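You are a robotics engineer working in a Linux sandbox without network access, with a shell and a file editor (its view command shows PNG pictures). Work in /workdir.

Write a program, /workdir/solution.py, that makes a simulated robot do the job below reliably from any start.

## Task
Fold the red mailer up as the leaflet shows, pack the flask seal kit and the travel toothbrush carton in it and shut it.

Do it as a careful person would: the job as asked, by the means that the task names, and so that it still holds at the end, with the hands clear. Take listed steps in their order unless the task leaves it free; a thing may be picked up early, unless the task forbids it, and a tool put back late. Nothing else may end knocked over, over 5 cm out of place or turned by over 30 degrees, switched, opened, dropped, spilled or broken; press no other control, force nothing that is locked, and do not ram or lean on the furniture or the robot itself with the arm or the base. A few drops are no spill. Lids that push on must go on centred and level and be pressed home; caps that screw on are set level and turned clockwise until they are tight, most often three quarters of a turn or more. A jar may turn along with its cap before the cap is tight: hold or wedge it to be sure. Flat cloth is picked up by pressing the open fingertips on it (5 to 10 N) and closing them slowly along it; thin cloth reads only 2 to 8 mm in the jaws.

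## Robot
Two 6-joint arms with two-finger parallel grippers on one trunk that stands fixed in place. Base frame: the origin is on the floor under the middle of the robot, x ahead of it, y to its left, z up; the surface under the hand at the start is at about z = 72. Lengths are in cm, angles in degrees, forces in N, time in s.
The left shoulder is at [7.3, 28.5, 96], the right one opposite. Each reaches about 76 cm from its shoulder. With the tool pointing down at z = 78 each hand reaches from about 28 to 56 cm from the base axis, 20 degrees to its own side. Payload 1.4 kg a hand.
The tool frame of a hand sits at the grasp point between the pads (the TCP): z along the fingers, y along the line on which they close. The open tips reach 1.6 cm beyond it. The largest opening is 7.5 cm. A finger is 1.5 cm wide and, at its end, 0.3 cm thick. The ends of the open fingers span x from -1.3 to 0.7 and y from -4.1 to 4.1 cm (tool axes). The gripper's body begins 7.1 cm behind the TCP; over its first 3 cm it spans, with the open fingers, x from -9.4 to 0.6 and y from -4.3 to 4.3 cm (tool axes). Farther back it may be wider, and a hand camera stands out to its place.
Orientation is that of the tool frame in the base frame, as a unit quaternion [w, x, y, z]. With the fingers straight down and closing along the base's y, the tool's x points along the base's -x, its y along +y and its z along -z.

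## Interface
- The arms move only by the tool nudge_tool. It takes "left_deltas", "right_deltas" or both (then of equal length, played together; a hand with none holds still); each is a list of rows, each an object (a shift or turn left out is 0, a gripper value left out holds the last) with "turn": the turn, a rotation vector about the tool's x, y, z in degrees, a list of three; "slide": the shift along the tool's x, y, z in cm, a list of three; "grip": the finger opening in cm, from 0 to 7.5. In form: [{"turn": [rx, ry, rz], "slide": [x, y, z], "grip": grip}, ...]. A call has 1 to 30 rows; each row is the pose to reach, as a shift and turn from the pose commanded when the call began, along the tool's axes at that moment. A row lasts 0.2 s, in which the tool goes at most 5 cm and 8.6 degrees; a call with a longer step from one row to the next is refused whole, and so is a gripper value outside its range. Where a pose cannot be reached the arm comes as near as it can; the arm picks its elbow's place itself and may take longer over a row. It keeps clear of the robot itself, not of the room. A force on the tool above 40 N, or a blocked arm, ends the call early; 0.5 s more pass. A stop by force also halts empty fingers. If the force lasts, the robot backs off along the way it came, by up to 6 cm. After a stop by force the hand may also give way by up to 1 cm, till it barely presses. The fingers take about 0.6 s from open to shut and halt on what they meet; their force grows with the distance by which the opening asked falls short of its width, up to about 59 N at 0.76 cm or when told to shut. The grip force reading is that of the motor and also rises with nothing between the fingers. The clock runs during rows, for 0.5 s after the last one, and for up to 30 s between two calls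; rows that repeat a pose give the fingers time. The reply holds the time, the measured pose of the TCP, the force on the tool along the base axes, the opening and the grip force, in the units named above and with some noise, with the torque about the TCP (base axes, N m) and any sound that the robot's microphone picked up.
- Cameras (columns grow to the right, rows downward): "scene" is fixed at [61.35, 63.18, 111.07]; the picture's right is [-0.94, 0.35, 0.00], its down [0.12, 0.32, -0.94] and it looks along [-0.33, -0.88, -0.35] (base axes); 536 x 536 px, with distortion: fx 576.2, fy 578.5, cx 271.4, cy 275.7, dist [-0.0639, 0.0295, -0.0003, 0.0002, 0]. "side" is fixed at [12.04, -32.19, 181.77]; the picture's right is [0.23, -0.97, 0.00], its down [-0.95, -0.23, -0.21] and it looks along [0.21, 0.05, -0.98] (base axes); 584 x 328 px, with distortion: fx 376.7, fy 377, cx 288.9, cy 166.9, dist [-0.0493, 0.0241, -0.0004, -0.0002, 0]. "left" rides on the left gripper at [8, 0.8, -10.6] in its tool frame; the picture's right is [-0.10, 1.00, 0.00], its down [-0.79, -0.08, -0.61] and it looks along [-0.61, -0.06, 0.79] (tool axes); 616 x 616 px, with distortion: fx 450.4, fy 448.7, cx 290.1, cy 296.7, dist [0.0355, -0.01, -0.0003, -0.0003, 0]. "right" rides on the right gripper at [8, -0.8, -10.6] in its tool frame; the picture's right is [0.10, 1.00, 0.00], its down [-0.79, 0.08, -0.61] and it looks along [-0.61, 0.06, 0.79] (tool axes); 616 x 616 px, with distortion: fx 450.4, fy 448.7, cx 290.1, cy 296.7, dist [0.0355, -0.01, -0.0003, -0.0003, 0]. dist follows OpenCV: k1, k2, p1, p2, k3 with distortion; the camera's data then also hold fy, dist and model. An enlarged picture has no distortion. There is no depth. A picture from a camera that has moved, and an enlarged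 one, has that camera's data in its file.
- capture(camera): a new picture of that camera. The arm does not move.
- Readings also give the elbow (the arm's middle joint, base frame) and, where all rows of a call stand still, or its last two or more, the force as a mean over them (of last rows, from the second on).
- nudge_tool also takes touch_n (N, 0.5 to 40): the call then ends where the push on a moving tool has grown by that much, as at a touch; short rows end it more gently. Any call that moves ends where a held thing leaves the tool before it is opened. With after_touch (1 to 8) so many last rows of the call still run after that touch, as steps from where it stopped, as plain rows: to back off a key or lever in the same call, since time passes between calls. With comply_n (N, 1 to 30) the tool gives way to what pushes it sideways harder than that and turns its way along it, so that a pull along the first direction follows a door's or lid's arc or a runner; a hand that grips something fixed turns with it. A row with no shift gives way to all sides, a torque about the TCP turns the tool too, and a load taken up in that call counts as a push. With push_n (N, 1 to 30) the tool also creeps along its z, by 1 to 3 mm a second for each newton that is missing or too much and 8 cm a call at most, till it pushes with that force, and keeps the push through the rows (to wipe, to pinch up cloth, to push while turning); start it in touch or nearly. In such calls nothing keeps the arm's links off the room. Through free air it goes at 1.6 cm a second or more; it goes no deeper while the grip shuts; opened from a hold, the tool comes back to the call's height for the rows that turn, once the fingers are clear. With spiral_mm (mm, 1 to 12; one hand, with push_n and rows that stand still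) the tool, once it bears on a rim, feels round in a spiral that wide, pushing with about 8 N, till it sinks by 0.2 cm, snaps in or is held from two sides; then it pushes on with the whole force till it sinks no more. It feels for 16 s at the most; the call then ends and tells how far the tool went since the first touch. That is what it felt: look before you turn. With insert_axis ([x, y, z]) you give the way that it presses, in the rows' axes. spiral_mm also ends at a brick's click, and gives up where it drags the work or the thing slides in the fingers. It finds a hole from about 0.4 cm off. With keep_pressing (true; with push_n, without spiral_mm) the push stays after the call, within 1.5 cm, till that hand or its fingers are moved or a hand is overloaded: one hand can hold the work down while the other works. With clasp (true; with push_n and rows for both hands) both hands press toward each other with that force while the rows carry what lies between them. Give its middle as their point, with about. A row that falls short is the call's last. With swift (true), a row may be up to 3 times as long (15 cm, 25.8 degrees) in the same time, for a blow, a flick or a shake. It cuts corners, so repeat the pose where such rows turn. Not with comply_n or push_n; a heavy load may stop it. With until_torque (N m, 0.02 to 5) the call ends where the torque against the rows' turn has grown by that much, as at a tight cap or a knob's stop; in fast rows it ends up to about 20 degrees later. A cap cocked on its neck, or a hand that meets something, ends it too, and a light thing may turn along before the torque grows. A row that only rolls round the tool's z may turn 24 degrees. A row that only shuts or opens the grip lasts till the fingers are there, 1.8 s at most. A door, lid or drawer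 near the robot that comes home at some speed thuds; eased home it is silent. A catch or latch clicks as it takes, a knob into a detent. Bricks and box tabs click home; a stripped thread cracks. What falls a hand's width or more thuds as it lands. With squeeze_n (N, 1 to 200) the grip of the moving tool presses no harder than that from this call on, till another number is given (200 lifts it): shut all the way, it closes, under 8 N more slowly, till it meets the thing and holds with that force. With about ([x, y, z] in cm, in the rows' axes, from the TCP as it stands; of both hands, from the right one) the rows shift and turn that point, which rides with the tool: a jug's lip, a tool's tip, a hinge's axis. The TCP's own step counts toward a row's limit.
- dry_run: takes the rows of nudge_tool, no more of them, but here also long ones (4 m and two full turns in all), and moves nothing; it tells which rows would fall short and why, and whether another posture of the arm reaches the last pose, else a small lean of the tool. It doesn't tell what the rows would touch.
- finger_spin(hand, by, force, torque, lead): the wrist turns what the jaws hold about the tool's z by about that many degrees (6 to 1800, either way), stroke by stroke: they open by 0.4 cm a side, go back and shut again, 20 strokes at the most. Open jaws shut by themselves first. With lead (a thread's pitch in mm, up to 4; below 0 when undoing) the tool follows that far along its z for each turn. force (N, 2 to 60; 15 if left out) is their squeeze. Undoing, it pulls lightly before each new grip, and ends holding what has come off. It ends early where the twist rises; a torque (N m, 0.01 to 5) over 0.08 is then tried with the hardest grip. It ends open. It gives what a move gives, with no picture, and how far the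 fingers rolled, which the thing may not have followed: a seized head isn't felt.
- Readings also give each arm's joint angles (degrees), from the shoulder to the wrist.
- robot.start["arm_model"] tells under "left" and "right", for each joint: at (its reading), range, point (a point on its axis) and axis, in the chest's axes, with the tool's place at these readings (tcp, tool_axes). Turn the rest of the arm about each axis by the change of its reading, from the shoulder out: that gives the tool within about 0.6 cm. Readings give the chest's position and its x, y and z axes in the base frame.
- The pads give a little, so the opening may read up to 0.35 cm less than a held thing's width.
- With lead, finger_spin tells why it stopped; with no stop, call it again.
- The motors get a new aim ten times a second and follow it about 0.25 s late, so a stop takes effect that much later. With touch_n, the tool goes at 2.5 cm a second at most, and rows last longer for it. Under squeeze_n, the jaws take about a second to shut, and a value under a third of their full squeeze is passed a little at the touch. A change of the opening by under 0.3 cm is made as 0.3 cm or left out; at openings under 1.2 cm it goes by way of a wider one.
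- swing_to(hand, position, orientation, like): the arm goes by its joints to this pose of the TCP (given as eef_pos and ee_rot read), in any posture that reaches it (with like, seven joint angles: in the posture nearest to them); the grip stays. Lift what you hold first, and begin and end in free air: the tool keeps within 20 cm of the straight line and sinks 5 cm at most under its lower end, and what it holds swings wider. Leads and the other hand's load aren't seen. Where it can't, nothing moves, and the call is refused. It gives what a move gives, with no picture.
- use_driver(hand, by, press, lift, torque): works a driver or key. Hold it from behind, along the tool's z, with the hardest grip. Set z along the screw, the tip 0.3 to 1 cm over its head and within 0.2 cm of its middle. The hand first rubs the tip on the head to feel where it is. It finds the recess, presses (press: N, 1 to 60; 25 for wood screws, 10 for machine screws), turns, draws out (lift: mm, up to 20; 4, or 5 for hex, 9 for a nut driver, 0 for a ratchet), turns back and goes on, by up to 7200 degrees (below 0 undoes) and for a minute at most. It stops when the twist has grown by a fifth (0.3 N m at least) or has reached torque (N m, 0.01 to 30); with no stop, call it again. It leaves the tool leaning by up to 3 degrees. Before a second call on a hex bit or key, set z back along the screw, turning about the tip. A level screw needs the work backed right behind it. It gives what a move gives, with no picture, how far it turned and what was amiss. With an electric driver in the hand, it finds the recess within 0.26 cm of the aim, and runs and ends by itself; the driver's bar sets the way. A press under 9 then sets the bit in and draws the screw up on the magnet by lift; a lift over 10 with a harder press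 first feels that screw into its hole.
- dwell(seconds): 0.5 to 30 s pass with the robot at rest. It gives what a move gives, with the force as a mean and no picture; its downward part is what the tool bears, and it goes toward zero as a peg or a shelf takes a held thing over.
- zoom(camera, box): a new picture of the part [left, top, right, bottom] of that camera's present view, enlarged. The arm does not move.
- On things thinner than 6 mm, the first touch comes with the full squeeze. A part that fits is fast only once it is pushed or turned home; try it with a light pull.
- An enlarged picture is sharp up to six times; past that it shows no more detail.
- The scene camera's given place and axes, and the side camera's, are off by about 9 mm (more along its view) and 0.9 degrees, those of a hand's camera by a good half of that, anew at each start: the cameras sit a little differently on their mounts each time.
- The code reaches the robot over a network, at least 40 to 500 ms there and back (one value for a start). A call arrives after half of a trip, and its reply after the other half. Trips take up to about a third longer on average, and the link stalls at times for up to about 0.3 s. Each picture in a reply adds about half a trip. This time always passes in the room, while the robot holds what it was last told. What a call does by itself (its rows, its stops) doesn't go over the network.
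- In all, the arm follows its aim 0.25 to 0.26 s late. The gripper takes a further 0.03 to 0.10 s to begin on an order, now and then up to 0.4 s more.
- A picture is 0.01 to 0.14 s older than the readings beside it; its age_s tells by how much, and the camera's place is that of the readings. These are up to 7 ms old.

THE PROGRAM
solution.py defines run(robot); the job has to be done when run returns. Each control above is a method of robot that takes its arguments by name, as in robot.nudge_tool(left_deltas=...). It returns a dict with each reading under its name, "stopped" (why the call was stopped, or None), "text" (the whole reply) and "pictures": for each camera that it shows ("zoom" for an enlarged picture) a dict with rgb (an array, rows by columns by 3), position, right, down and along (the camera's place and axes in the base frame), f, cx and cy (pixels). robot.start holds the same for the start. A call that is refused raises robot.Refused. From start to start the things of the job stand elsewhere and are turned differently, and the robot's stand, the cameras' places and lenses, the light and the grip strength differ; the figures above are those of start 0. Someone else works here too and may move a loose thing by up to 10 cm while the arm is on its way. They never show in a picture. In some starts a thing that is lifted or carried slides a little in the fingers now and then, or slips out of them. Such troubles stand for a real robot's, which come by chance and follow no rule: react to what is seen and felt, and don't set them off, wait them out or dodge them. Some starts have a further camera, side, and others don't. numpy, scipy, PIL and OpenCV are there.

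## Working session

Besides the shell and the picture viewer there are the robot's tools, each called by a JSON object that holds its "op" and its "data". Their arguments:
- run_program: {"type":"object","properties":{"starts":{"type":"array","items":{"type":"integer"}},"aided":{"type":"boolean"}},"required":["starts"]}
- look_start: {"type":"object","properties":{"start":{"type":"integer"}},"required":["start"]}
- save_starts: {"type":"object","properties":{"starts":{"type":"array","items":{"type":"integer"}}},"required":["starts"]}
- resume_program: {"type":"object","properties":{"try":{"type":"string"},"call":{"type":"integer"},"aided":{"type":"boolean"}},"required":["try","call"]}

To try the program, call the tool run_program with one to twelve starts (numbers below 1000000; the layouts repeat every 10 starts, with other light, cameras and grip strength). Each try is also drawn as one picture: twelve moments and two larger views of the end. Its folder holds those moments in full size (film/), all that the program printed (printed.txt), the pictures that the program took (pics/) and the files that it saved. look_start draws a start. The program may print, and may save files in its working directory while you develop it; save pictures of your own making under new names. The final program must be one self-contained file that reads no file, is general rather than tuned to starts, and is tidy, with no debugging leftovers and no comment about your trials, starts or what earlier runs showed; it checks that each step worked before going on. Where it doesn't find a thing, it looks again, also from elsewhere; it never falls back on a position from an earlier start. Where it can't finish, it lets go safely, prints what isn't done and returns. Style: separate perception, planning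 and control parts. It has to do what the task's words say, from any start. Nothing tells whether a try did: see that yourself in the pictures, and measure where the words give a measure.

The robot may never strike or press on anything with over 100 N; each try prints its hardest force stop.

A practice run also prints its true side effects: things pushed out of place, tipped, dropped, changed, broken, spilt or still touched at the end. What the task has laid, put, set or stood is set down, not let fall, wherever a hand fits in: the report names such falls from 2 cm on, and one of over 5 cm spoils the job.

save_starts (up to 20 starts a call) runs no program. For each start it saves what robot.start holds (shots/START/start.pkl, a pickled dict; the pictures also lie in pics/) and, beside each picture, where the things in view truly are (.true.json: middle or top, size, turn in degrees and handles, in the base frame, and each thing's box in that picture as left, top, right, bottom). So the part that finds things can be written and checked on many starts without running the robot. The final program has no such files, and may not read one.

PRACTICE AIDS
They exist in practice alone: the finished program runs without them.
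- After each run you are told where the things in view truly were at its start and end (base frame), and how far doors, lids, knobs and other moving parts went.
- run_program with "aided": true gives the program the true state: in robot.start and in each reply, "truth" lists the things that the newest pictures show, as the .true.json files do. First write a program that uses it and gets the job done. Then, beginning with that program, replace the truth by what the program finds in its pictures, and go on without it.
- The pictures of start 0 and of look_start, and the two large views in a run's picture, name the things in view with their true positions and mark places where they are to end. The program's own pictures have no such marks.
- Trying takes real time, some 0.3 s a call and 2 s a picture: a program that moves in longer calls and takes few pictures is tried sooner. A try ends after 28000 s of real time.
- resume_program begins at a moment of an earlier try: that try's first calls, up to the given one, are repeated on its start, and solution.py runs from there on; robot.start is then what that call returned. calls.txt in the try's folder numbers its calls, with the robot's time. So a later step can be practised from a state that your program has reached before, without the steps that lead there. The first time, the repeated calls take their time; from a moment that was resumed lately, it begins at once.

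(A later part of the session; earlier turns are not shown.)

View /tmp/a.png

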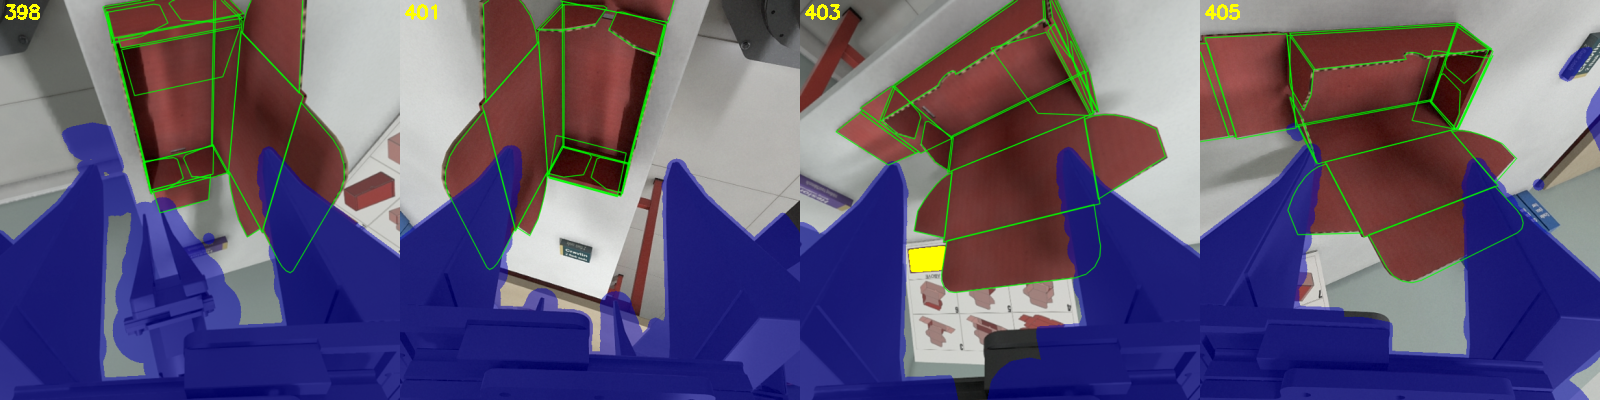

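```bash
cd /workdir; wc -l src/*.py dev/z_dev.py; cat src/j_job.py
```

```text
   117 src/a_geom.py
   211 src/b_robot.py
   105 src/c_box.py
   402 src/d_see.py
   102 src/e_plan.py
   151 src/f_rig.py
   284 src/g_moves.py
   123 src/h_look.py
   107 src/i_skills.py
   498 src/j_job.py
   110 dev/z_dev.py
  2210 total


# ===========================================================================
# The job
# ===========================================================================

Station = namedtuple('Station', 'place slack')
SIDEWAYS = Station((43, 9, 178), (2.0, 3.0, 5.0))
FACING = Station((41, 0, -90), (1.2, 2.5, 4.0))

# How far the hand leans outward behind a wall that is bent by 45, 110 and 150 degrees.
FRONT_LEANS, BACK_LEANS = (50, 45, 45), (58, 43, 28)

# Postures of the hand (lean outward, lean backward, bearing of the camera) by how far a panel is bent.
EAR_POSTURES = {
    'back': {-5: (36, -6, -180), 20: (40, 0, -168), 45: (46, 0, -156), 70: (46, -6, -153), 140: (46, -30, -153)},
    'front': {-15: (26, -22, -125), 20: (34, -30, -125), 45: (48, -24, -125), 70: (55, -16, -125), 140: (55, 5, -125)}}
SIDE_POSTURES = {45: (50, -10, -90), 90: (35, -16, -90), 135: (15, -20, -90), 175: (0, -20, -90)}
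WING_POSTURES = {0: (60, 0, -125), 30: (60, 3, -118), 60: (60, -10, -120), 120: (60, -30, -120), 150: (52, -48, -132)}


class Job:
    """The steps of the leaflet; each is looked over, and done again if need be."""

    def __init__(self, robot, rig=Rig, eyes=Lookout):
        self.room = Room()
        self.rig = rig(robot, self.room)
        self.eyes = eyes(self.rig)
        self.latched, self.packed = set(), []

    @property
    def box(self):
        return self.room.mailer

    def expect(self, **angles):
        self.room.mailer = self.box.bent(**angles)

    def until(self, done, action, tries=3, **doubts):
        """Do something, then look, until it is done; `doubts` name the creases that it may leave anywhere."""
        reason = 'it would not stay'
        for attempt in range(tries):
            if done():
                return
            try:
                action(attempt)
            except Trouble as trouble:
                reason = str(trouble)
                back_off(self.rig)
            self.eyes.mailer(**doubts)
        if not done():
            raise Trouble(reason)

    def steps(self):
        return [('finding the things', self.eyes.survey), ('making room', self.make_room),
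                ('raising the front and back walls', self.raise_walls), ('folding the ears in', self.fold_ears),
                ('rolling the side walls over', self.roll_sides), ('packing', self.pack),
                ('bending the wings and the tuck flap', self.bend_lid), ('shutting the lid', self.shut)]

    # --- carrying the two articles ---

    def _pick_up(self, article, item, goals):
        """Returns the arm that has the item and the pose for it at the goal; None if the item was not there."""
        rig, room = self.rig, self.room
        del room.items[article]
        width = item.size[1]
        _, arm, grasp, goal = plan_carry(room, rig.arms, item.pose, item_grasps(item), goals(item), width + 1.2)
        room.items[article] = item
        T, arm.point = item.pose @ grasp, TIP
        rig.park(rig.other(arm))
        rig.go(arm, shifted(T, (item.size[2] + 2.2) * UP), min(FULL_OPEN, width + 3))
        lead = rig.settle(arm, shifted(T, (item.size[2] + 0.5) * UP), 0.2, 2)
        if not self.eyes.still_there(arm, article):
            rig.move(arm, shifted(arm.aim, 3 * UP))
            return None
        rig.move(arm, shifted(T, lead), hold=1, speed=6)
        rig.move(arm, Step(arm.aim, 0.0), hold=6, squeeze_n=12)
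        if abs(arm.opening - width) > 0.6:
            back_off(rig)
            return None
        del room.items[article]
        held = inv(item.pose) @ arm.pose
        arm.load = apply(inv(held), np.outer(np.linspace(-1, 1, 5), (item.size[0] / 2 - 1.2, 0, 0)))
        return arm, goal @ held, Item(goal, item.size)

    def _carry(self, article, item, goals, height):
        """Take an item to one of its goals, coming down on it from that height; returns it as it was set down."""
        rig = self.rig
        taken = self._pick_up(article, item, goals)
        if taken is None:
            return None
        arm, T, item = taken
        width = arm.opening
        rig.move(arm, shifted(arm.aim, 2.5 * UP), speed=8)
        rig.go(arm, shifted(T, (height + 1.5) * UP), speed=12)
        lead = rig.settle(arm, shifted(T, height * UP), 0.2, 2)
        kept = arm.opening > width - 0.6
        if kept:
            rig.move(arm, shifted(T, lead - 0.1 * UP), hold=1, speed=5)
        rig.move(arm, Step(arm.aim, width + 1.1), hold=2, squeeze_n=200)
        arm.load = NO_LOAD
        rig.move(arm, shifted(T, (height + 3) * UP))
        return item if kept else None

    def make_room(self):
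        for article in (KIT, CARTON):
            for _ in range(4):
                item = self.eyes.item(article)
                if is_aside(item, self.box):
                    break
                item = self._carry(article, item, lambda item: parking_places(self.room, item), 0.7)
                if item:
                    self.room.items[article] = item
                    break
        self.eyes.mailer()

    # --- moving the mailer ---

    def _at(self, station):
        x, y, yaw = station.place
        return (np.abs([self.box.x - x, self.box.y - y, wrap(self.box.yaw - yaw)]) < station.slack).all()

    def _drag(self, _):
        rig = self.rig
        way, strokes = plan_drag(self.room, rig.arms, SIDEWAYS.place)

        def outside(arm, box, T, out, up):
            return shifted(T, out * box.pose[:3, :3] @ strokes[arm][0].outward + up * UP)

        for arm in rig.arms:
            rig.park(arm)
        for arm, (_, poses) in strokes.items():
            arm.point = TIP
            rig.go(arm, outside(arm, way[0], poses[0], 1.5, 3), 0.0)
        rig.play({arm: [outside(arm, way[0], poses[0], 1.5, 0.5),
                        Step(outside(arm, way[0], poses[0], 1.5, 0), None, -1.5 * UP)]
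                  for arm, (_, poses) in strokes.items()}, hold=1, speed=6)
        paths = {}
        for arm, (_, poses) in strokes.items():
            points = apply(poses, TIP)
            ahead = unit(np.gradient(points, axis=0) * (1, 1, 0) + 1e-6)
            ahead[0] = 0
            across = unit(apply(strokes[rig.other(arm)][1], TIP) - points)
            paths[arm] = [Step(T, None, push) for T, push in zip(poses, 2 * across + 1.5 * ahead - UP)]
        rig.play(paths, speed=6, hold=2)
        self.room.mailer = way[-1]
        rig.play({arm: [shifted(arm.aim, (apply(arm.aim, TIP) - apply(arm.pose, TIP)) * (1, 1, 0))]
                  for arm in strokes}, speed=4, hold=2)
        rig.play({arm: [Step(outside(arm, way[-1], arm.pose, 1.1, 0), None, (0, 0, 0)),
                        outside(arm, way[-1], arm.pose, 1.6, 4)] for arm in strokes})

    def _turn(self, _):
        rig = self.rig
        arm, grasp, poses = plan_turn(self.room, rig.arms, FACING.place)
        rig.park(rig.other(arm))
        grip_card(rig, arm, poses[0] @ grasp, 14)
        held = inv(poses[0]) @ arm.aim
        rig.move(arm, *shifted(poses @ held, 0.4 * UP), speed=8, turn=24)
        rig.settle(arm, poses[-1] @ held, 0.2, 1)
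        self.room.mailer = self.box.at(*poses[-1][:2, 3], bearing(*poses[-1][:2, 0]))
        release_card(rig, arm)

    def face_robot(self):
        self.until(lambda: self._at(FACING), self._turn, 4)

    # --- leaflet 2: front and back walls ---

    def _loosen(self, attempt):
        """Give both creases enough of a set for a fingertip to get under the front wall and under the lid."""
        rig, worker, holder = self.rig, self.rig.left, self.rig.right
        flank = Flank(self.box, 1)
        front = Crease(flank, (2.7, -5.15), (0, -1), 0)
        hold_down(rig, holder, flank, (10, 30, 0), (0, 8.5, CARD))
        pry(rig, worker, Crease(flank, (0, 5.15), (0, -1), 0), 15.8, 44 + 6 * attempt)
        self.expect(base=10, back=10)
        scoop(rig, worker, front, 6.3, 0.2)
        let_go(rig, holder)
        hold_down(rig, holder, flank, (10, 35, 0), (2.7, 1.0, CARD))
        self.expect(front=25)
        sweep(rig, worker, front, 5.2, FRONT_LEANS, 15, 58)
        spring_back(rig, worker, front, 5.2, FRONT_LEANS, 58)
        let_go(rig, holder)

    def _raise_back(self, attempt):
        rig, worker, holder = self.rig, self.rig.right, self.rig.left
        hold_down(rig, holder, Flank(self.box, 1), (0, -55, 0), (0, -2, CARD), 7 * sind(self.box.angles['base']))
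        self.expect(base=0)
        crease, worker.point = Crease(Flank(self.eyes.held_mailer(worker, back=4), 1), (0, 5.15), (0, 1), 0), TIP
        rig.go(worker, crease.rest(55, 26, 2), 0.0)
        lead = rig.settle(worker, crease.rest(55, 23, 0.5), 0.2, 1)
        rig.move(worker, *[shifted(crease.rest(55, r, w), lead) for r, w in ((21.5, 0.4), (19, 0.7))], speed=5, hold=1)
        way = ((15, 19), (30, 18.5), (43, 18), (55, 17), (63, 15), (68, 13), (72, 9), (72, 6.3))
        rig.move(worker, *[Step(crease.behind(55, a, r), None, 25 / r * crease.radial(a + 90)) for a, r in way], speed=8)
        self.expect(back=86, back_earL=-14, back_earR=-14)
        crease_wall(rig, worker, crease, 5.6, BACK_LEANS, 72)
        let_go(rig, holder, 5)

    def _raise_front(self, attempt):
        rig, worker, holder = self.rig, self.rig.left, self.rig.right
        hold_down(rig, holder, Flank(self.box, 1), (30, -8, 0), (5.5, 2.6, CARD))
        crease = Crease(Flank(self.eyes.held_mailer(worker), 1), (2.7, -5.15), (0, -1), 0)
        scoop(rig, worker, crease, 6.3, 0.4)
        self.expect(front=86, front_earL=-14, front_earR=-14)
        crease_wall(rig, worker, crease, 5.2, FRONT_LEANS, 15)
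        let_go(rig, holder, 1)

    def raise_walls(self):
        def bent(name):
            return self.box.angles[name]

        self.until(lambda: self._at(SIDEWAYS), self._drag, 5)
        self.until(lambda: bent('back') > 4 and bent('front') > 12, self._loosen, base=8, back=8, front=12)
        self.until(lambda: bent('back') > 70, self._raise_back, base=2, back=10, back_earL=6, back_earR=6)
        self.until(lambda: bent('front') > 70, self._raise_front, front=10, front_earL=6, front_earR=6)

    # --- leaflet 3: ears ---

    def _fold_ear(self, side, wall, attempt):
        rig, worker, holder = self.rig, self.rig.on_side(side), self.rig.on_side(-side)
        hold_down(rig, holder, Flank(self.box, -side), (25, -25, -90), (3, 0.2 if wall == 'back' else -1.7, CARD))
        box = self.eyes.held_mailer(worker)
        flank = Flank(box, side)
        ear = wall + '_ear' + flank.letter
        start = min(box.angles[ear] - 5 * attempt, 60)

        def at(angle, force, off):
            leaning = np.interp(angle, (95, 140), (86, 66)) if force else box.angles[wall]
            leaning = np.interp(angle - start, (0, 15), (box.angles[wall], leaning))
            return pushing(box.bent(**{ear: angle, wall: leaning}), ear, (12.7 * side, 9.3 if wall == 'back' else -9.3),
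                           flank.axes(*between(angle, EAR_POSTURES[wall])), force, off)

        fold_in(rig, worker, flank, at, start, 146 if wall == 'back' else 137, 2.4)
        self.expect(**{ear: 83, wall: 65})
        let_go(rig, holder, 6)

    def fold_ears(self):
        for side, letter in ((1, 'R'), (-1, 'L')):
            for wall in ('back', 'front'):
                ear = wall + '_ear' + letter
                self.face_robot()
                self.until(lambda: self.box.angles[ear] > 65, partial(self._fold_ear, side, wall), **{ear: 12, wall: 10})

    # --- leaflet 4 and 5: side walls ---

    def _hold_front(self, holder):
        """Grip the front wall; returns a function for the holder's step that leans the wall and presses it down."""
        box = self.box
        grip_card(self.rig, holder, box.pose @ wall_grasp(box, -4.6 * holder.side, -35 * holder.side,
                                                          90 + 90 * holder.side), 30)
        held = inv(box.frames()['front']) @ holder.aim
        return lambda lean, force: Step(box.bent(front=lean).frames()['front'] @ held, None, -force * UP)

    def _right_back_wall(self, arm):
        """Push the back wall upright by a wing of the lid: its ear would be in the way of the side wall's top."""
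        box, flank = self.box, Flank(self.box, -arm.side)

        def at(angle, force=0.0, off=0.0):
            return pushing(box.bent(back=angle), 'wing' + flank.letter, (11.5 * flank.side, 16.8),
                           flank.axes(60, -15, -160), force, off)

        start, arm.point = box.angles['back'] - 2, TIP
        self.rig.go(arm, shifted(at(start, 0, 1.2).pose, flank.vector(4, 0, 1)), 0.0)
        self.rig.move(arm, at(start, 0, 1.2), *[at(a, 1) for a in np.linspace(start, 94, 4)], speed=7, hold=2)
        self.rig.move(arm, at(79), shifted(at(79).pose, flank.vector(5, 0, 1)))
        self.expect(back=87)

    def _rolling(self, side, angle, force=1.0, off=0.0):
        """The fingertip's step behind the inner wall when a straight side panel has been rolled by that angle."""
        flank, curl = Flank(self.box, side), max(angle - 90, 0)
        outer, top, inner = flank.side_wall
        box = self.box.bent(**{outer: min(angle, 90), top: 0.6 * curl, inner: 0.4 * curl})
        R, opening = flank.axes(*between(angle, SIDE_POSTURES)), np.interp(angle, (125, 170), (0, 7.4))
        step = pushing(box, inner, (20.2 * side, -2.2), R, np.interp(angle, (80, 100), (1.5, 3.3)), off, opening,
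                       pad_point(R, opening, flank.vector(-1, 0, 0)))
        drag = np.interp(angle, (90, 130), (0, 1.5)) * side * box.frames()[inner][:3, 0]
        return step._replace(push=force * (step.push + drag))

    def _raising(self, side, angle, force=1.0, off=0.0):
        """The step of the open jaws round a curled side panel whose outer wall has been raised by that angle."""
        flank = Flank(self.box, side)
        lean, opening = between(angle, {25: (52, 7.4), 55: (45, 7.4), 90: (24, 5.8)})
        R, outer = flank.axes(lean, -18, -90), flank.side_wall[0]
        return pushing(self.box.bent(**{outer: angle}), outer, (14.6 * side, -2.2), R, 3 * force, off, opening,
                       pad_point(R, opening, flank.vector(1, 0, 0)))

    def _lift_side(self, side, holding):
        """Tip the mailer so that a fingertip gets under the side panel, and bend that until it stays off the table."""
        rig, worker, holder = self.rig, self.rig.on_side(side), self.rig.on_side(-side)
        flank, worker.point = Flank(self.box, side), TIP
        crease = Crease(flank, (9.84, -2.2), (1, 0), -90, -10)
        rig.go(worker, crease.rest(50, 15.5, 2), 0.0)
        lead = rig.settle(worker, crease.rest(50, 14.8, 0.5), 0.2, 1)
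        tipped = shifted(turn_about(flank.point(-23, 0, 0), flank.vector(0, -side, 0), 3), 0.6 * UP)
        rig.move(holder, holding(84, 0), tipped @ holding(82, 0).pose, speed=5, hold=2)
        rig.move(worker, *[shifted(crease.rest(50, r, 0.3), lead) for r in (13.5, 10.6)], speed=5, hold=1)
        rig.move(holder, holding(84, 3), holding(87, 12), speed=5, hold=2)
        rig.move(worker, *[self._rolling(side, a) for a in (15, 28, 41, 54)], speed=7, hold=2)
        rig.wait(4)
        rig.move(worker, *[self._rolling(side, a, 0) for a in (37, 26, 17)], speed=7)
        rig.move(worker, shifted(worker.aim, flank.vector(5, 0, 0.5)))
        self.expect(**{flank.side_wall[0]: 23})

    def _roll_over(self, side):
        """Roll the side wall over the ears, then pinch it and stroke it down, which draws the tab into its slot."""
        rig, worker, flank = self.rig, self.rig.on_side(side), Flank(self.box, side)
        outer, top, inner = flank.side_wall
        start, curled = self.box.angles[outer], self.box.angles[top] + self.box.angles[inner] > 50
        lead, end = (self._raising, 90) if curled else (self._rolling, 175)

        def over(u, height, opening, force):
            return Step(flank.tip((0, -20, -90), (u, -2.2, height)), opening, -force * UP)

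        first, worker.point, clicks = lead(side, start, 0, 0.8), TIP, rig.clicks
        rig.go(worker, shifted(first.pose, flank.vector(4, 0, 2)), first.grip)
        rig.move(worker, first, *[lead(side, a) for a in np.linspace(start, end, 26)], speed=6, hold=2)
        rig.move(worker, over(8.2, 4.8, 5.2, 3) if curled else over(9.65, 5, 7.4, 3), speed=5, hold=1)
        rig.wait(15)
        rig.move(worker, over(9.0, 3.5, 4.6, 3) if curled else over(9.65, 3.5, 6, 3), over(9.65, 2, 3.6, 3),
                 speed=5, hold=1)
        if worker.miss() > 1.3:
            raise Trouble('the inner wall has slipped from under the finger')
        self.expect(**{outer: 90, top: 75, inner: 103, 'front_ear' + flank.letter: 89, 'back_ear' + flank.letter: 89})
        for _ in range(3):
            rig.move(worker, over(9.5, 3.2, 0, 0), hold=7, squeeze_n=20)
            if not 2.5 * CARD < worker.opening < 5 * CARD:
                raise Trouble('the fingers have not closed round the side wall')
            rig.move(worker, over(9.5, 2.8, None, 18), over(9.5, 2.2, None, 26), hold=1, speed=3)
            rig.move(worker, over(9.5, 1.8, worker.opening + 0.7, 0), hold=3, squeeze_n=200)
            if rig.clicks > clicks:
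                break
        rig.move(worker, over(9.5, 2.5, 3.0, 0), hold=2)
        rig.move(worker, over(9.5, 8.5, None, 0))

    def _press_home(self, side, along):
        """Press on the side wall's top, harder and harder until its tabs click."""
        rig, worker, clicks = self.rig, self.rig.on_side(side), self.rig.clicks
        T, worker.point = Flank(self.box, side).tip((5, -8, 0), (9.3, along, 6.7)), TIP
        rig.go(worker, shifted(T, 2 * UP), 0.0)
        lead = rig.settle(worker, shifted(T, 0.7 * UP), 0.15, 2)
        for force in (14, 21, 29):
            rig.move(worker, Step(shifted(T, lead), None, -force * UP), hold=2)
            if force > 14 and rig.clicks > clicks:
                break
        let_go(rig, worker, 2)

    def _roll_side(self, side, attempt):
        rig, worker, holder = self.rig, self.rig.on_side(side), self.rig.on_side(-side)
        outer, top, inner = Flank(self.box, side).side_wall

        def is_rolled():
            return self.box.angles[outer] > 80 and self.box.angles[top] + self.box.angles[inner] > 160

        rig.park(worker)
        holding = self._hold_front(holder)
        rig.move(holder, holding(self.box.angles['front'], 6), holding(87, 12), speed=5, hold=2)
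        self.expect(front=87)
        if self.box.angles[outer] < 14:
            self._lift_side(side, holding)
            if self.eyes.held_mailer(worker, **{outer: 8}).angles[outer] < 14:
                raise Trouble('the side panel has not come off the table')
        clicks = rig.clicks
        if not is_rolled():
            if not self.latched:
                self._right_back_wall(worker)
            self._roll_over(side)
            self.eyes.held_mailer(worker, **{outer: 4, top: 4, inner: 8})
            if not is_rolled():
                raise Trouble('the side wall has sprung open')
        if not self.latched:
            self._right_back_wall(worker)
        self._press_home(side, (-0.5, 0.5, -1.5)[attempt % 3])
        if rig.clicks > clicks:
            self.latched.add(side)
            self.expect(front=88, back=88, **{top: 93, inner: 86})
        release_card(rig, holder)

    def roll_sides(self):
        for side, letter in ((-1, 'L'), (1, 'R')):
            self.face_robot()
            self.until(lambda: side in self.latched, partial(self._roll_side, side), 4,
                       **{'outer' + letter: 4, 'inner' + letter: 8, 'front': 4, 'back': 4})

    # --- packing ---

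    def _put_in(self, article, yaws, _):
        floor = CARD + sum(item.size[2] for item in self.packed)

        def goals(item):
            return [self.box.pose @ pose(rot(UP, yaw), (0, v, floor + item.size[2] / 2))
                    for v in (0.1, -0.4) for yaw in yaws]

        item = self._carry(article, self.eyes.item(article), goals, 7.3 - floor)
        if item:
            self.packed.append(item)

    def pack(self):
        for count, (article, yaws) in enumerate(((KIT, (90, -90)), (CARTON, (0, 180)))):
            self.face_robot()
            self.until(lambda: len(self.packed) > count, partial(self._put_in, article, yaws), 5)

    # --- leaflet 6: wings and tuck flap ---

    def _fold_wing(self, side, attempt):
        rig, worker, holder = self.rig, self.rig.on_side(side), self.rig.on_side(-side)
        rig.park(worker)
        rig.move(holder, self._hold_front(holder)(self.box.angles['front'], 12), hold=1)
        box, flank = self.box, Flank(self.box, side)
        wing = 'wing' + flank.letter

        def at(angle, force, off):
            return pushing(box.bent(**{wing: angle, 'lid': box.angles['lid'] + 5 * cosd(angle) * (force > 0)}), wing,
                           (12.5 * side, 16.8), flank.axes(*between(angle, WING_POSTURES)), force, off)

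        fold_in(rig, worker, flank, at, max(box.angles[wing] - 10, 0), 148 + 6 * attempt, 3.4)
        self.expect(**{wing: 88})
        release_card(rig, holder)

    def _bend_flap(self, attempt):
        rig, worker, holder = self.rig, self.rig.left, self.rig.right
        rig.park(worker)
        rig.move(holder, self._hold_front(holder)(self.box.angles['front'], 12), hold=1)
        box = self.box
        grip_card(rig, worker, box.pose @ face_grasp(box, 'flap', (-3.5, 23.6), -45, 180), 40)
        held = inv(box.frames()['flap']) @ worker.aim

        def at(angle):
            return box.bent(flap=angle, lid=box.angles['lid'] - 4).frames()['flap'] @ held

        rig.move(worker, *map(at, np.linspace(box.angles['flap'], 76, 7)[1:]), speed=6, hold=3)
        rig.wait(5)
        rig.move(worker, *map(at, (65, 55, 45)), speed=6)
        self.expect(flap=41)
        release_card(rig, worker)
        release_card(rig, holder)

    def bend_lid(self):
        for side, wing in ((1, 'wingR'), (-1, 'wingL')):
            self.face_robot()
            self.until(lambda: self.box.angles[wing] > 80, partial(self._fold_wing, side), lid=3, **{wing: 10})
        self.face_robot()
        self.until(lambda: self.box.angles['flap'] > 28, self._bend_flap, lid=3, flap=12)

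    # --- leaflet 7: lid ---

    def _close(self, attempt):
        rig, worker, holder = self.rig, self.rig.left, self.rig.right
        hold_down(rig, holder, Flank(self.box, 1), (35, -10, -90), (9.6, 0.5, 6.55))
        box, worker.point = self.box, TIP
        flank, lid, flap = Flank(box, -1), box.angles['lid'], box.angles['flap']

        def axes(pitch):
            return rot(flank.vector(-1, 0, 0), pitch) @ flank.axes(22, 0, 0)

        def tucking(angle, force, off=0.0):
            R = axes(lid + np.interp(angle, (40, 116), (15, 0)))
            return pushing(box.bent(flap=angle), 'flap', (-2, 25.3), R, force, off, 5.0,
                           pad_point(R, 5.0, flank.vector(0, -1, 0)))

        def lowering(angle):
            bent = box.bent(flap=116, lid=angle)
            frames = bent.frames()
            return Step(astride(bent, axes(angle - 8), 3.8, -2), 3.8,
                        5.5 * frames['flap'][:3, 2] + 2.9 * frames['lid'][:3, 2])

        def pressing(angle, pitch, force=3.0, off=0.0):
            R = axes(pitch)
            return pushing(box.bent(lid=angle), 'lid', (-2, 19.3), R, force, off, 3.8,
                           pad_point(R, 3.8, flank.vector(0, 1, 0)))

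        rig.go(worker, tucking(flap - 5, 0, 3.5).pose, 5.0)
        rig.settle(worker, tucking(flap - 5, 0, 0.8).pose, 0.15, 1)
        rig.move(worker, *[tucking(a, 4) for a in np.linspace(flap, 112, 7)], speed=5, hold=2)
        lead = rig.track(worker, map(lowering, np.linspace(lid + 8, 63, 8)), speed=5)
        rig.track(worker, [pressing(*p) for p in ((64, 47), (66, 38), (70, 28), (75, 20), (82, 12), (89, 8))],
                  0.7 * lead, speed=4)
        rig.move(worker, pressing(90, 8, 14), hold=2)
        rig.wait(5)
        rig.move(worker, pressing(90, 8, 0), pressing(90, 8, 0, 6))
        self.expect(lid=91, flap=88, wingL=89, wingR=89)
        let_go(rig, holder, 3)

    def shut(self):
        self.face_robot()
        self.until(lambda: self.box.angles['lid'] > 85, self._close, lid=15, flap=15)
        for arm in self.rig.arms:
            self.rig.park(arm)


def run(robot):
    job = Job(robot)
    steps = job.steps()
    for i, (_, step) in enumerate(steps):
        try:
            step()
        except Trouble as trouble:
            back_off(job.rig)
            print('Stopped because %s. Not done: %s.' % (trouble, ', '.join(name for name, _ in steps[i:])))
            return
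    print('The mailer is folded, packed and shut.')
```

```bash
cd /workdir; cat src/f_rig.py src/g_moves.py
```

```text
# ===========================================================================
# Control
# ===========================================================================

class Rig:
    """Plays true poses on the two soft arms."""

    ROW_TIME = 0.2

    def __init__(self, robot, room):
        self.robot, self.room = robot, room
        self.left, self.right = Arm('left', robot.start), Arm('right', robot.start)
        self.arms = (self.left, self.right)
        self.adrift = set(self.arms)
        self.clicks = 0

    def other(self, arm):
        return self.left if arm is self.right else self.right

    def on_side(self, side):
        return self.right if side > 0 else self.left

    def call(self, control, **arguments):
        try:
            reply = getattr(self.robot, control)(**arguments)
        except self.robot.Refused as refusal:
            raise Trouble('%s was refused: %s' % (control, refusal))
        if 'left_eef_pos' in reply:
            for arm in self.arms:
                arm.read(reply)
        self.clicks += 'click' in str(reply.get('heard'))
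        return reply

    def wait(self, seconds):
        self.call('dwell', seconds=seconds)

    def picture(self, camera):
        return Picture(self.call('capture', camera=camera)['pictures'][camera], self.arms, camera)

    def _rows(self, paths, speed, turn):
        """The steps of each arm, cut into rows that the arms play together."""
        rows = {arm: [Step(arm.aim, None, arm.push)] for arm in paths}
        for steps in zip(*paths.values()):
            legs, count = {}, 1
            for arm, step in zip(paths, steps):
                last = rows[arm][-1]
                step = step if isinstance(step, Step) else Step(step)
                step = step._replace(push=last.push if step.push is None else np.asarray(step.push, float))
                distance, angle = gap(last.pose, step.pose)
                count = max(count, distance / speed / self.ROW_TIME, angle / turn / self.ROW_TIME,
                            np.linalg.norm(step.push - last.push) / 2.5)
                legs[arm] = last, step
            count = math.ceil(count - 1e-6)
            for arm, (last, step) in legs.items():
                rows[arm] += [Step(blend(last.pose, step.pose, s, arm.point), step.grip,
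                                   last.push + s * (step.push - last.push)) for s in np.arange(1, count + 1) / count]
        return {arm: steps[1:] for arm, steps in rows.items()}

    def _send(self, rows, options):
        """One call; returns the reply. Any stop makes the robot forget what both arms were told."""
        arguments, orders = dict(options), {}
        for arm, steps in rows.items():
            deltas = arguments[arm.name + '_deltas'] = []
            for step in steps:
                orders[arm] = step, arm.order(step.pose, step.push)
                D = inv(arm.sent) @ orders[arm][1]
                deltas.append({'slide': D[:3, 3].tolist(), 'turn': rotvec(D[:3, :3]).tolist()})
                if step.grip is not None:
                    deltas[-1]['grip'] = arm.grip = float(np.clip(step.grip, 0, FULL_OPEN))
        reply = self.call('nudge_tool', **arguments)
        for arm, (step, order) in orders.items():
            arm.sent, arm.aim, arm.push = order, step.pose, step.push
        return reply['stopped'] or ('out of reach' if 'out of reach' in reply['text'] else None)

    def play(self, paths, speed=12.0, turn=30.0, hold=0, slips=2, **options):
        """Lead one or both arms through their steps; card may slip in the fingers, any other stop is trouble."""
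        rows = {arm: steps + steps[-1:] * hold for arm, steps in self._rows(paths, speed, turn).items()}
        for first in range(0, len(rows[next(iter(rows))]), 30):
            stop = self._send({arm: steps[first:first + 30] for arm, steps in rows.items()}, options)
            if not stop:
                continue
            waiting = {arm: [Step(arm.aim, None, arm.push)] for arm in self.arms if arm not in rows}
            for arm in self.arms:
                arm.forget_aim()
                self.adrift.add(arm)
            row = re.search(r'row (\d+).*left the tool', stop)
            if not (row and slips):
                raise Trouble('the move ended early: %s' % stop)
            if waiting:
                self.play(waiting, slips=0)
            rest = {arm: steps[first + int(row.group(1)) - 1:] for arm, steps in rows.items()}
            return self.play(rest, speed, turn, 1, slips - 1, **options)

    def move(self, arm, *steps, **options):
        self.play({arm: steps}, **options)

    def settle(self, arm, T, tolerance=0.1, tries=3):
        """Bring the working point to its place in T; returns how far the aim had to lead it."""
        lead = np.zeros(3)
        self.move(arm, T, hold=1)
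        for _ in range(tries):
            miss = apply(T, arm.point) - apply(arm.pose, arm.point)
            if np.linalg.norm(miss) < tolerance:
                break
            lead += 0.8 * miss
            self.move(arm, shifted(T, lead), hold=1)
        return lead

    def track(self, arm, steps, lead=(0, 0, 0), limit=2.5, tolerance=0.3, **options):
        """Go through the steps one by one, leading the aim by what the working point has been falling short."""
        lead = np.array(lead, float)
        for step in steps:
            for _ in range(3):
                self.move(arm, step._replace(pose=shifted(step.pose, lead)), hold=1, **options)
                miss = apply(step.pose, arm.point) - apply(arm.pose, arm.point)
                lead += 0.7 * miss
                lead *= limit / max(limit, np.linalg.norm(lead))
                if np.linalg.norm(miss) < tolerance:
                    break
        return lead

    def _anchor(self, arm):
        """Tell the arm an absolute pose, so that what it was last told is known again."""
        order = arm.order(arm.aim, arm.push)
        x, y, z, w = Rotation.from_matrix(order[:3, :3]).as_quat()
        self.call('swing_to', hand=arm.name, position=order[:3, 3].tolist(), orientation=[w, x, y, z],
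                  like=np.insert(arm.q, 2, 0).tolist())
        arm.sent = order
        self.adrift.discard(arm)

    def go(self, arm, goal, grip=None, speed=18.0, hold=0):
        """Take the hand to a pose through free air; the fingers shut at the outset, and open once there is room."""
        if arm.margin(goal) < 0:
            raise Trouble('a pose is out of the %s arm\'s reach' % arm.name)
        way = plan_transit(self.room, arm, self.other(arm), goal, arm.opening)
        grips = [grip] * len(way)
        if grip is not None and grip > arm.opening + 0.3:
            tight = np.flatnonzero(self.room.clearance(arm, np.array([arm.aim] + way), grip)[:-1] < 1)
            wait = tight[-1] + 1 if len(tight) else 0
            way, grips, hold = way + [goal], ([None] * wait + grips + [grip])[:len(way) + 1], max(hold, 2)
        self.move(arm, *[Step(T, g, (0, 0, 0)) for T, g in zip(way, grips)], speed=speed, turn=36.0, hold=hold)
        if arm in self.adrift:
            self._anchor(arm)

    def park(self, arm):
        """Take a hand out of the other's way."""
        goal = placed(hand(0, 0, 180), TIP, (32, arm.side * 34, 90))
        if gap(arm.aim, goal)[0] > 1:
            self.go(arm, goal)


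GAZE = np.array([-0.36, 0.0, 0.933])


def gazing(arm, R, target, distance):
    """Poses with axes R from which the camera has the target in the clear part of its picture, above the fingers."""
    return placed(R, arm.mount[:3, 3] + distance * GAZE, target)


def plan_view(room, arm, other, target, distance, source):
    """An easy pose from which the hand's camera sees the target, from about the direction `source`."""
    R = np.array([hand(x, y, camera) for x in range(-60, 31, 15) for y in range(-60, 61, 15)
                  for camera in range(0, 360, 30)])
    T = np.concatenate([gazing(arm, R, target, distance * k) for k in (1.0, 0.85)])
    off = np.degrees(np.arccos(np.clip(-(T[:, :3, :3] @ GAZE) @ unit(source), -1, 1)))
    travel = np.abs(arm.kin.solve(T) - arm.q) @ JOINT_REACH
    cost = off + 0.04 * travel + 2 * np.maximum(18 - arm.margin(T), 0) + np.repeat((0, 8), len(R))
    best = np.argsort(cost)[:150]
    usable = (arm.margin(T[best]) > 6) & (room.clearance(arm, T[best], FULL_OPEN, other) > 3)
    if not usable.any():
        raise Trouble('the %s hand finds no place to look from' % arm.name)
    return T[best[usable][0]]


def plan_sightings(room, arm, other, count, seed):
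    """Poses that show the flat blank to the hand's camera, and that between them tell the most about the arm."""
    rng, box = np.random.default_rng(seed), room.mailer
    rim = np.concatenate([RIMS[name][0] for name in PANELS])[::4]
    rim = apply(box.pose, rim[(np.abs(rim[:, 0]) > 10.5) | (np.abs(rim[:, 1] - 5.3) > 16.5)])
    T = np.array([gazing(arm, hand(rng.uniform(-50, 15), arm.side * rng.uniform(-15, 58), rng.uniform(0, 360)),
                         apply(box.pose, (rng.uniform(-12, 12), rng.uniform(-8, 18), 0)), rng.uniform(23, 36))
                  for _ in range(1500)])
    seen = apply(inv(arm.camera(T)), rim)
    across, down = np.moveaxis(seen[..., :2] / np.maximum(seen[..., 2:], 1), -1, 0)
    clear = (np.abs(across) < 0.55) & (down > -0.58) & (down < np.where(np.abs(across) < 0.2, 0.3, -0.15))
    T = T[(clear.mean(1) > 0.25) & (arm.margin(T) > 10)]
    T = T[room.clearance(arm, T, FULL_OPEN, other) > 5.5]
    if len(T) < count:
        raise Trouble('the %s hand cannot get a view of the blank' % arm.name)

    q = arm.kin.solve(T)
    cameras = [e.true_pose(q) @ arm.mount @ e.mount
               for e in (Errors(arm.kin, v) for v in np.vstack([0 * Errors.SPREAD, 0.1 * np.diag(Errors.SPREAD)]))]
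    J = np.stack([np.hstack([(C - cameras[0])[:, :3, 3] / 0.006, rotvec((C @ inv(cameras[0]))[:, :3, :3]) / 0.012])
                  for C in cameras[1:]], -1)
    gains, known, chosen = J.swapaxes(1, 2) @ J, np.eye(J.shape[-1]), []
    for _ in range(count):
        worth = np.linalg.slogdet(known + gains)[1]
        worth[chosen] = 0
        chosen.append(int(worth.argmax()))
        known += gains[chosen[-1]]
    tour, last = [], arm.q
    while chosen:
        tour.append(min(chosen, key=lambda i: np.abs(q[i] - last) @ JOINT_REACH))
        chosen.remove(tour[-1])
        last = q[tour[-1]]
    return T[tour]


class Flank:
    """The mailer's frame for work on its right (+1) or left (-1) side: u runs outward on that side."""

    def __init__(self, box, side):
        self.pose, self.side = box.pose, side
        self.letter = 'R' if side > 0 else 'L'
        self.side_wall = [name + self.letter for name in ('outer', 'top', 'inner')]

    def vector(self, u, v, w):
        return self.pose[:3, :3] @ (self.side * u, v, w)

    def point(self, u, v, w):
        return self.pose[:3, 3] + self.vector(u, v, w)

    def axes(self, lean_u, lean_v, camera):
        return self.pose[:3, :3] @ hand(self.side * lean_u, lean_v, 90 + self.side * (camera - 90))

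    def tip(self, posture, place, point=TIP):
        return placed(self.axes(*posture), point, self.point(*place))

    def rest(self, posture, place, opening=0.0, point=TIP):
        return resting(self.axes(*posture), opening, point, self.point(*place))


def pad_point(R, opening, outward):
    """The end of the pad of the finger that lies toward `outward`."""
    return TIP + (0, np.sign(R[:, 1] @ outward) * opening / 2, 0)


def easy_axes(arm, point):
    """Fingers down, the camera toward the arm's shoulder, and the wrist leant that way as far as the reach needs."""
    back = arm.kin.point[0, :2] - point[:2]
    lean = np.interp(np.linalg.norm(back), (45, 64), (0, 32)) * unit(back)
    return hand(*lean, bearing(*back))


Nook = namedtuple('Nook', 'place outward')


def _nook_pairs():
    """Inner corners of the blank's outline that face each other, so that two fingertips can hold it between them."""
    pairs = []
    for s in (1, -1):
        front = Nook(np.array([-14.85 * s, -5.9, 0]), unit((-s, -1, 0)))
        back = Nook(np.array([14.85 * s, 5.9, 0]), unit((s, 1, 0)))
        flap = Nook(np.array([8.9 * s, 21.45, 0]), unit((s, 0.75, 0)))
        notch = Nook(np.array([0, -11.05, 0]), unit((0, -1, 0)))
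        for pair in ((front, back), (front, flap), (notch, flap)):
            pairs += [pair, pair[::-1]]
    return pairs


NOOK_PAIRS = _nook_pairs()


def plan_drag(room, arms, goal):
    """Two fingertips in nooks of the flat blank take it toward the goal, as far as they can in one stroke.

    Returns the blank's poses and, for each arm, its nook and its poses.
    """
    box = room.mailer
    shift, turn = np.subtract(goal[:2], (box.x, box.y)), wrap(goal[2] - box.yaw)
    count = int(max(np.linalg.norm(shift) / 1.5, abs(turn) / 4)) + 2
    way = [box.at(*((box.x, box.y) + min(1.0, 1.8 * s) * shift), box.yaw + s * turn)
           for s in np.linspace(0, 1, count)]
    options = []
    for nooks in NOOK_PAIRS:
        strokes, ease = {}, np.full(count, 25.0)
        for arm, nook in zip(arms, nooks):
            points = np.array([apply(b.pose, nook.place) for b in way])
            poses = np.array([resting(easy_axes(arm, p), 0.0, TIP, p) for p in points])
            strokes[arm] = nook, poses
            ease = np.minimum(ease, np.where(points[:, 0] > room.table_x + 1, arm.margin(poses), 0))
        ease = np.minimum(ease, 1.5 * arms_gap(*[arm.balls(strokes[arm][1], 0.0) for arm in arms]))
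        reached = count if ease.min() > 8 else int((ease > 8).argmin())
        if reached > 1:
            options.append((reached, ease[:reached].min(),
                            {arm: (nook, poses[:reached]) for arm, (nook, poses) in strokes.items()}))
    if not options:
        raise Trouble('the blank lies where the two hands cannot take hold of it')
    reached, _, strokes = max(options, key=lambda option: option[:2])
    return way[:reached], strokes


def item_grasps(item):
    """Tool poses, in the item's frame, that take it across its width."""
    return [resting(hand(lean, tilt, camera), item.size[1], TIP, (0, 0, 0.35 - item.size[2] / 2))
            for camera in (0, 180) for lean in (0, -15, 15, -30, 30) for tilt in (0, -8, 8)]


def is_aside(item, box):
    """Whether an item lies clear of all the folding."""
    ends = apply(item.pose, np.outer((-0.5, 0.5), item.size * (1, 0, 0)))
    return (np.abs(ends[:, 1]).min() - item.size[1] / 2 > 38
            and np.linalg.norm(ends[:, :2] - (box.x, box.y), axis=1).min() - item.size[1] / 2 > 28)


def parking_places(room, item):
    """Free places for an item at its end of the table; `room` is without that item."""
    side = 1 if item.pose[1, 3] > room.mailer.y else -1
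    places = [Item(shifted(on_table(x, side * y, yaw), item.size[2] / 2 * UP), item.size)
              for y in (42, 45, 49) for x in (42, 49, 36) for yaw in (0, 180)]
    return [place.pose for place in places
            if is_aside(place, room.mailer) and place.pose[0, 3] - item.size[0] / 2 > room.table_x
            and all(gap(place.pose, other.pose)[0] > 12 for other in room.items.values())]


def plan_carry(room, arms, start, grasps, goals, opening):
    """The arm, grasp and goal with which a thing is moved most easily; `room` is without that thing."""
    options = []
    for arm in arms:
        for grasp in grasps:
            T = np.array([start] + list(goals)) @ grasp
            ease = np.minimum(arm.margin(T), arm.margin(shifted(T, 5 * UP))).clip(max=25)
            ease = np.minimum(ease, 30 * room.clearance(arm, T, opening, skip=['table']))
            upright = 0.1 * np.degrees(np.arccos(-grasp[2, 2]))
            options += [(min(ease[0], e) - upright - 0.3 * i, arm, grasp, goals[i]) for i, e in enumerate(ease[1:])]
    return max(options, key=lambda option: option[0])


class Crease:
    """A point on a crease that lies on the table, and the way in which its panel sticks out from there."""

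    def __init__(self, flank, place, out, camera, tilt=0.0):
        self.origin, self.out = flank.point(*place, CARD / 2), flank.vector(*out, 0)
        self.along = flank.vector(abs(out[1]), abs(out[0]), 0)
        self._axes = lambda lean: flank.axes(*(lean * np.array(out) + tilt * np.abs(out[::-1])), camera)

    def radial(self, angle):
        return cosd(angle) * self.out + sind(angle) * UP

    def point(self, angle, radius, behind=0.0):
        return self.origin + radius * self.radial(angle) - behind * self.radial(angle + 90)

    def polar(self, point):
        d = point - self.origin
        return bearing(d @ self.out, d[2]), np.hypot(d @ self.out, d[2])

    def tip(self, lean, out, up):
        return placed(self._axes(lean), TIP, self.origin + out * self.out + (up - CARD / 2) * UP)

    def rest(self, lean, out, up, opening=0.0):
        """Like tip, but `up` is the height of the lowest fingertip and `out` that of the outer finger's pad."""
        R = self._axes(lean)
        return resting(R, opening, self.pad(opening), self.origin + out * self.out + (up - CARD / 2) * UP)

    def pad(self, opening):
        return TIP + (0, np.sign(self._axes(0)[:, 1] @ self.out) * opening / 2, 0)

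    def behind(self, lean, angle, radius, offset=0.5):
        """The shut fingers' tip against the outside of the panel."""
        return placed(self._axes(lean), TIP, self.point(angle, radius, offset))


def against(box, panel, spot, R, opening=0.0, point=TIP):
    """The pose with axes R that has `point` over a spot of a panel and that finger just touching its outside."""
    F = box.frames()[panel]
    T = placed(R, point, apply(F, (*spot, 0)))
    P, radii = apply(inv(F) @ T, finger_centres(opening)), BALL_RADII[:FINGERS]
    normals, offsets = HULLS[panel]
    beside = np.maximum((P[:, :2] @ normals.T - offsets).max(1), 0)
    over = (beside < radii) & (finger_centres(opening)[:, 1] * point[1] >= 0)
    return shifted(T, -(P[over, 2] + np.sqrt(radii[over] ** 2 - beside[over] ** 2)).max() * F[:3, 2])


def pushing(box, panel, spot, R, force=0.0, off=0.0, opening=0.0, point=TIP):
    """The step in which a fingertip pushes on the outside of a panel, or stands `off` from it."""
    normal = box.frames()[panel][:3, 2]
    return Step(shifted(against(box, panel, spot, R, opening, point), -off * normal), opening, force * normal)


def between(x, table):
    """The row of a table {x: values} at x."""
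    return [np.interp(x, list(table), column) for column in np.transpose(list(table.values()))]


def face_grasp(box, panel, spot, lean, camera):
    """The pose, in the mailer's frame, that takes a panel by its faces from beyond its far edge."""
    F = panel_frames(box.angles)[panel]
    R = F[:3, :3] @ rot((1, 0, 0), -90 * np.sign(spot[1])) @ hand(lean, 0, camera)
    return placed(R, TIP, apply(F, (*spot, CARD / 2)))


def wall_grasp(box, u, lean, camera):
    return face_grasp(box, 'front', (u, -8.85), lean, camera)


def astride(box, R, opening, u):
    """The pose with axes R that has one fingertip on the lid and the other on the tuck flap."""
    frames, across = box.frames(), box.pose[:3, 0]
    tips = finger_centres(opening)[BALL_DEPTH[:FINGERS] > 1] @ R.T
    ahead = (tips - tips.mean(0)) @ R[:, 1] * (R[:, 1] @ box.pose[:3, 1]) < 0
    faces = [(frames['flap'], tips[ahead]), (frames['lid'], tips[~ahead])]
    offsets = [F[:3, 2] @ F[:3, 3] - (finger @ F[:3, 2]).max() - 0.17 for F, finger in faces]
    offsets.append(u + across @ (box.pose[:3, 3] - R @ TIP))
    return pose(R, np.linalg.solve([F[:3, 2] for F, _ in faces] + [across], offsets))


def plan_turn(room, arms, goal):
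    """One hand on the front wall takes the mailer toward the goal, as far as it can.

    Returns the arm, its grasp in the mailer's frame, and the mailer's poses.
    """
    box, end = room.mailer, on_table(*goal)
    count = int(max(gap(box.pose, end)[0] / 2.5, gap(box.pose, end)[1] / 8)) + 2
    poses = np.array([blend(box.pose, end, s) for s in np.linspace(0, 1, count)])
    options = []
    for arm, u, lean, camera in itertools.product(arms, (-6, -3.5, 3.5, 6), (-30, -15, 0, 15, 30), (0, 180)):
        grasp = wall_grasp(box, u, lean, camera)
        ease = arm.margin(poses @ grasp).clip(max=25)
        if ease[:2].min() < 6:
            continue
        centres = arm.balls(poses @ grasp, 3.0)
        own = box.gaps(apply(box.pose @ inv(poses), centres))
        gaps = [g for name, g in own.items() if not name.startswith('front')]
        gaps += [g for name, g in room.gaps(centres).items() if name not in own]
        ease = np.minimum(ease, 12 * (np.min(gaps, 0) - BALL_RADII).min(-1))
        reached = count if ease.min() > 6 else int((ease > 6).argmin())
        if reached > 1:
            options.append((reached, ease[:reached].min() - 0.1 * abs(lean) - 0.3 * abs(u), arm, grasp))
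    if not options:
        raise Trouble('the mailer stands where no hand can take hold of it')
    reached, _, arm, grasp = max(options, key=lambda option: option[:2])
    return arm, grasp, poses[:reached]
```

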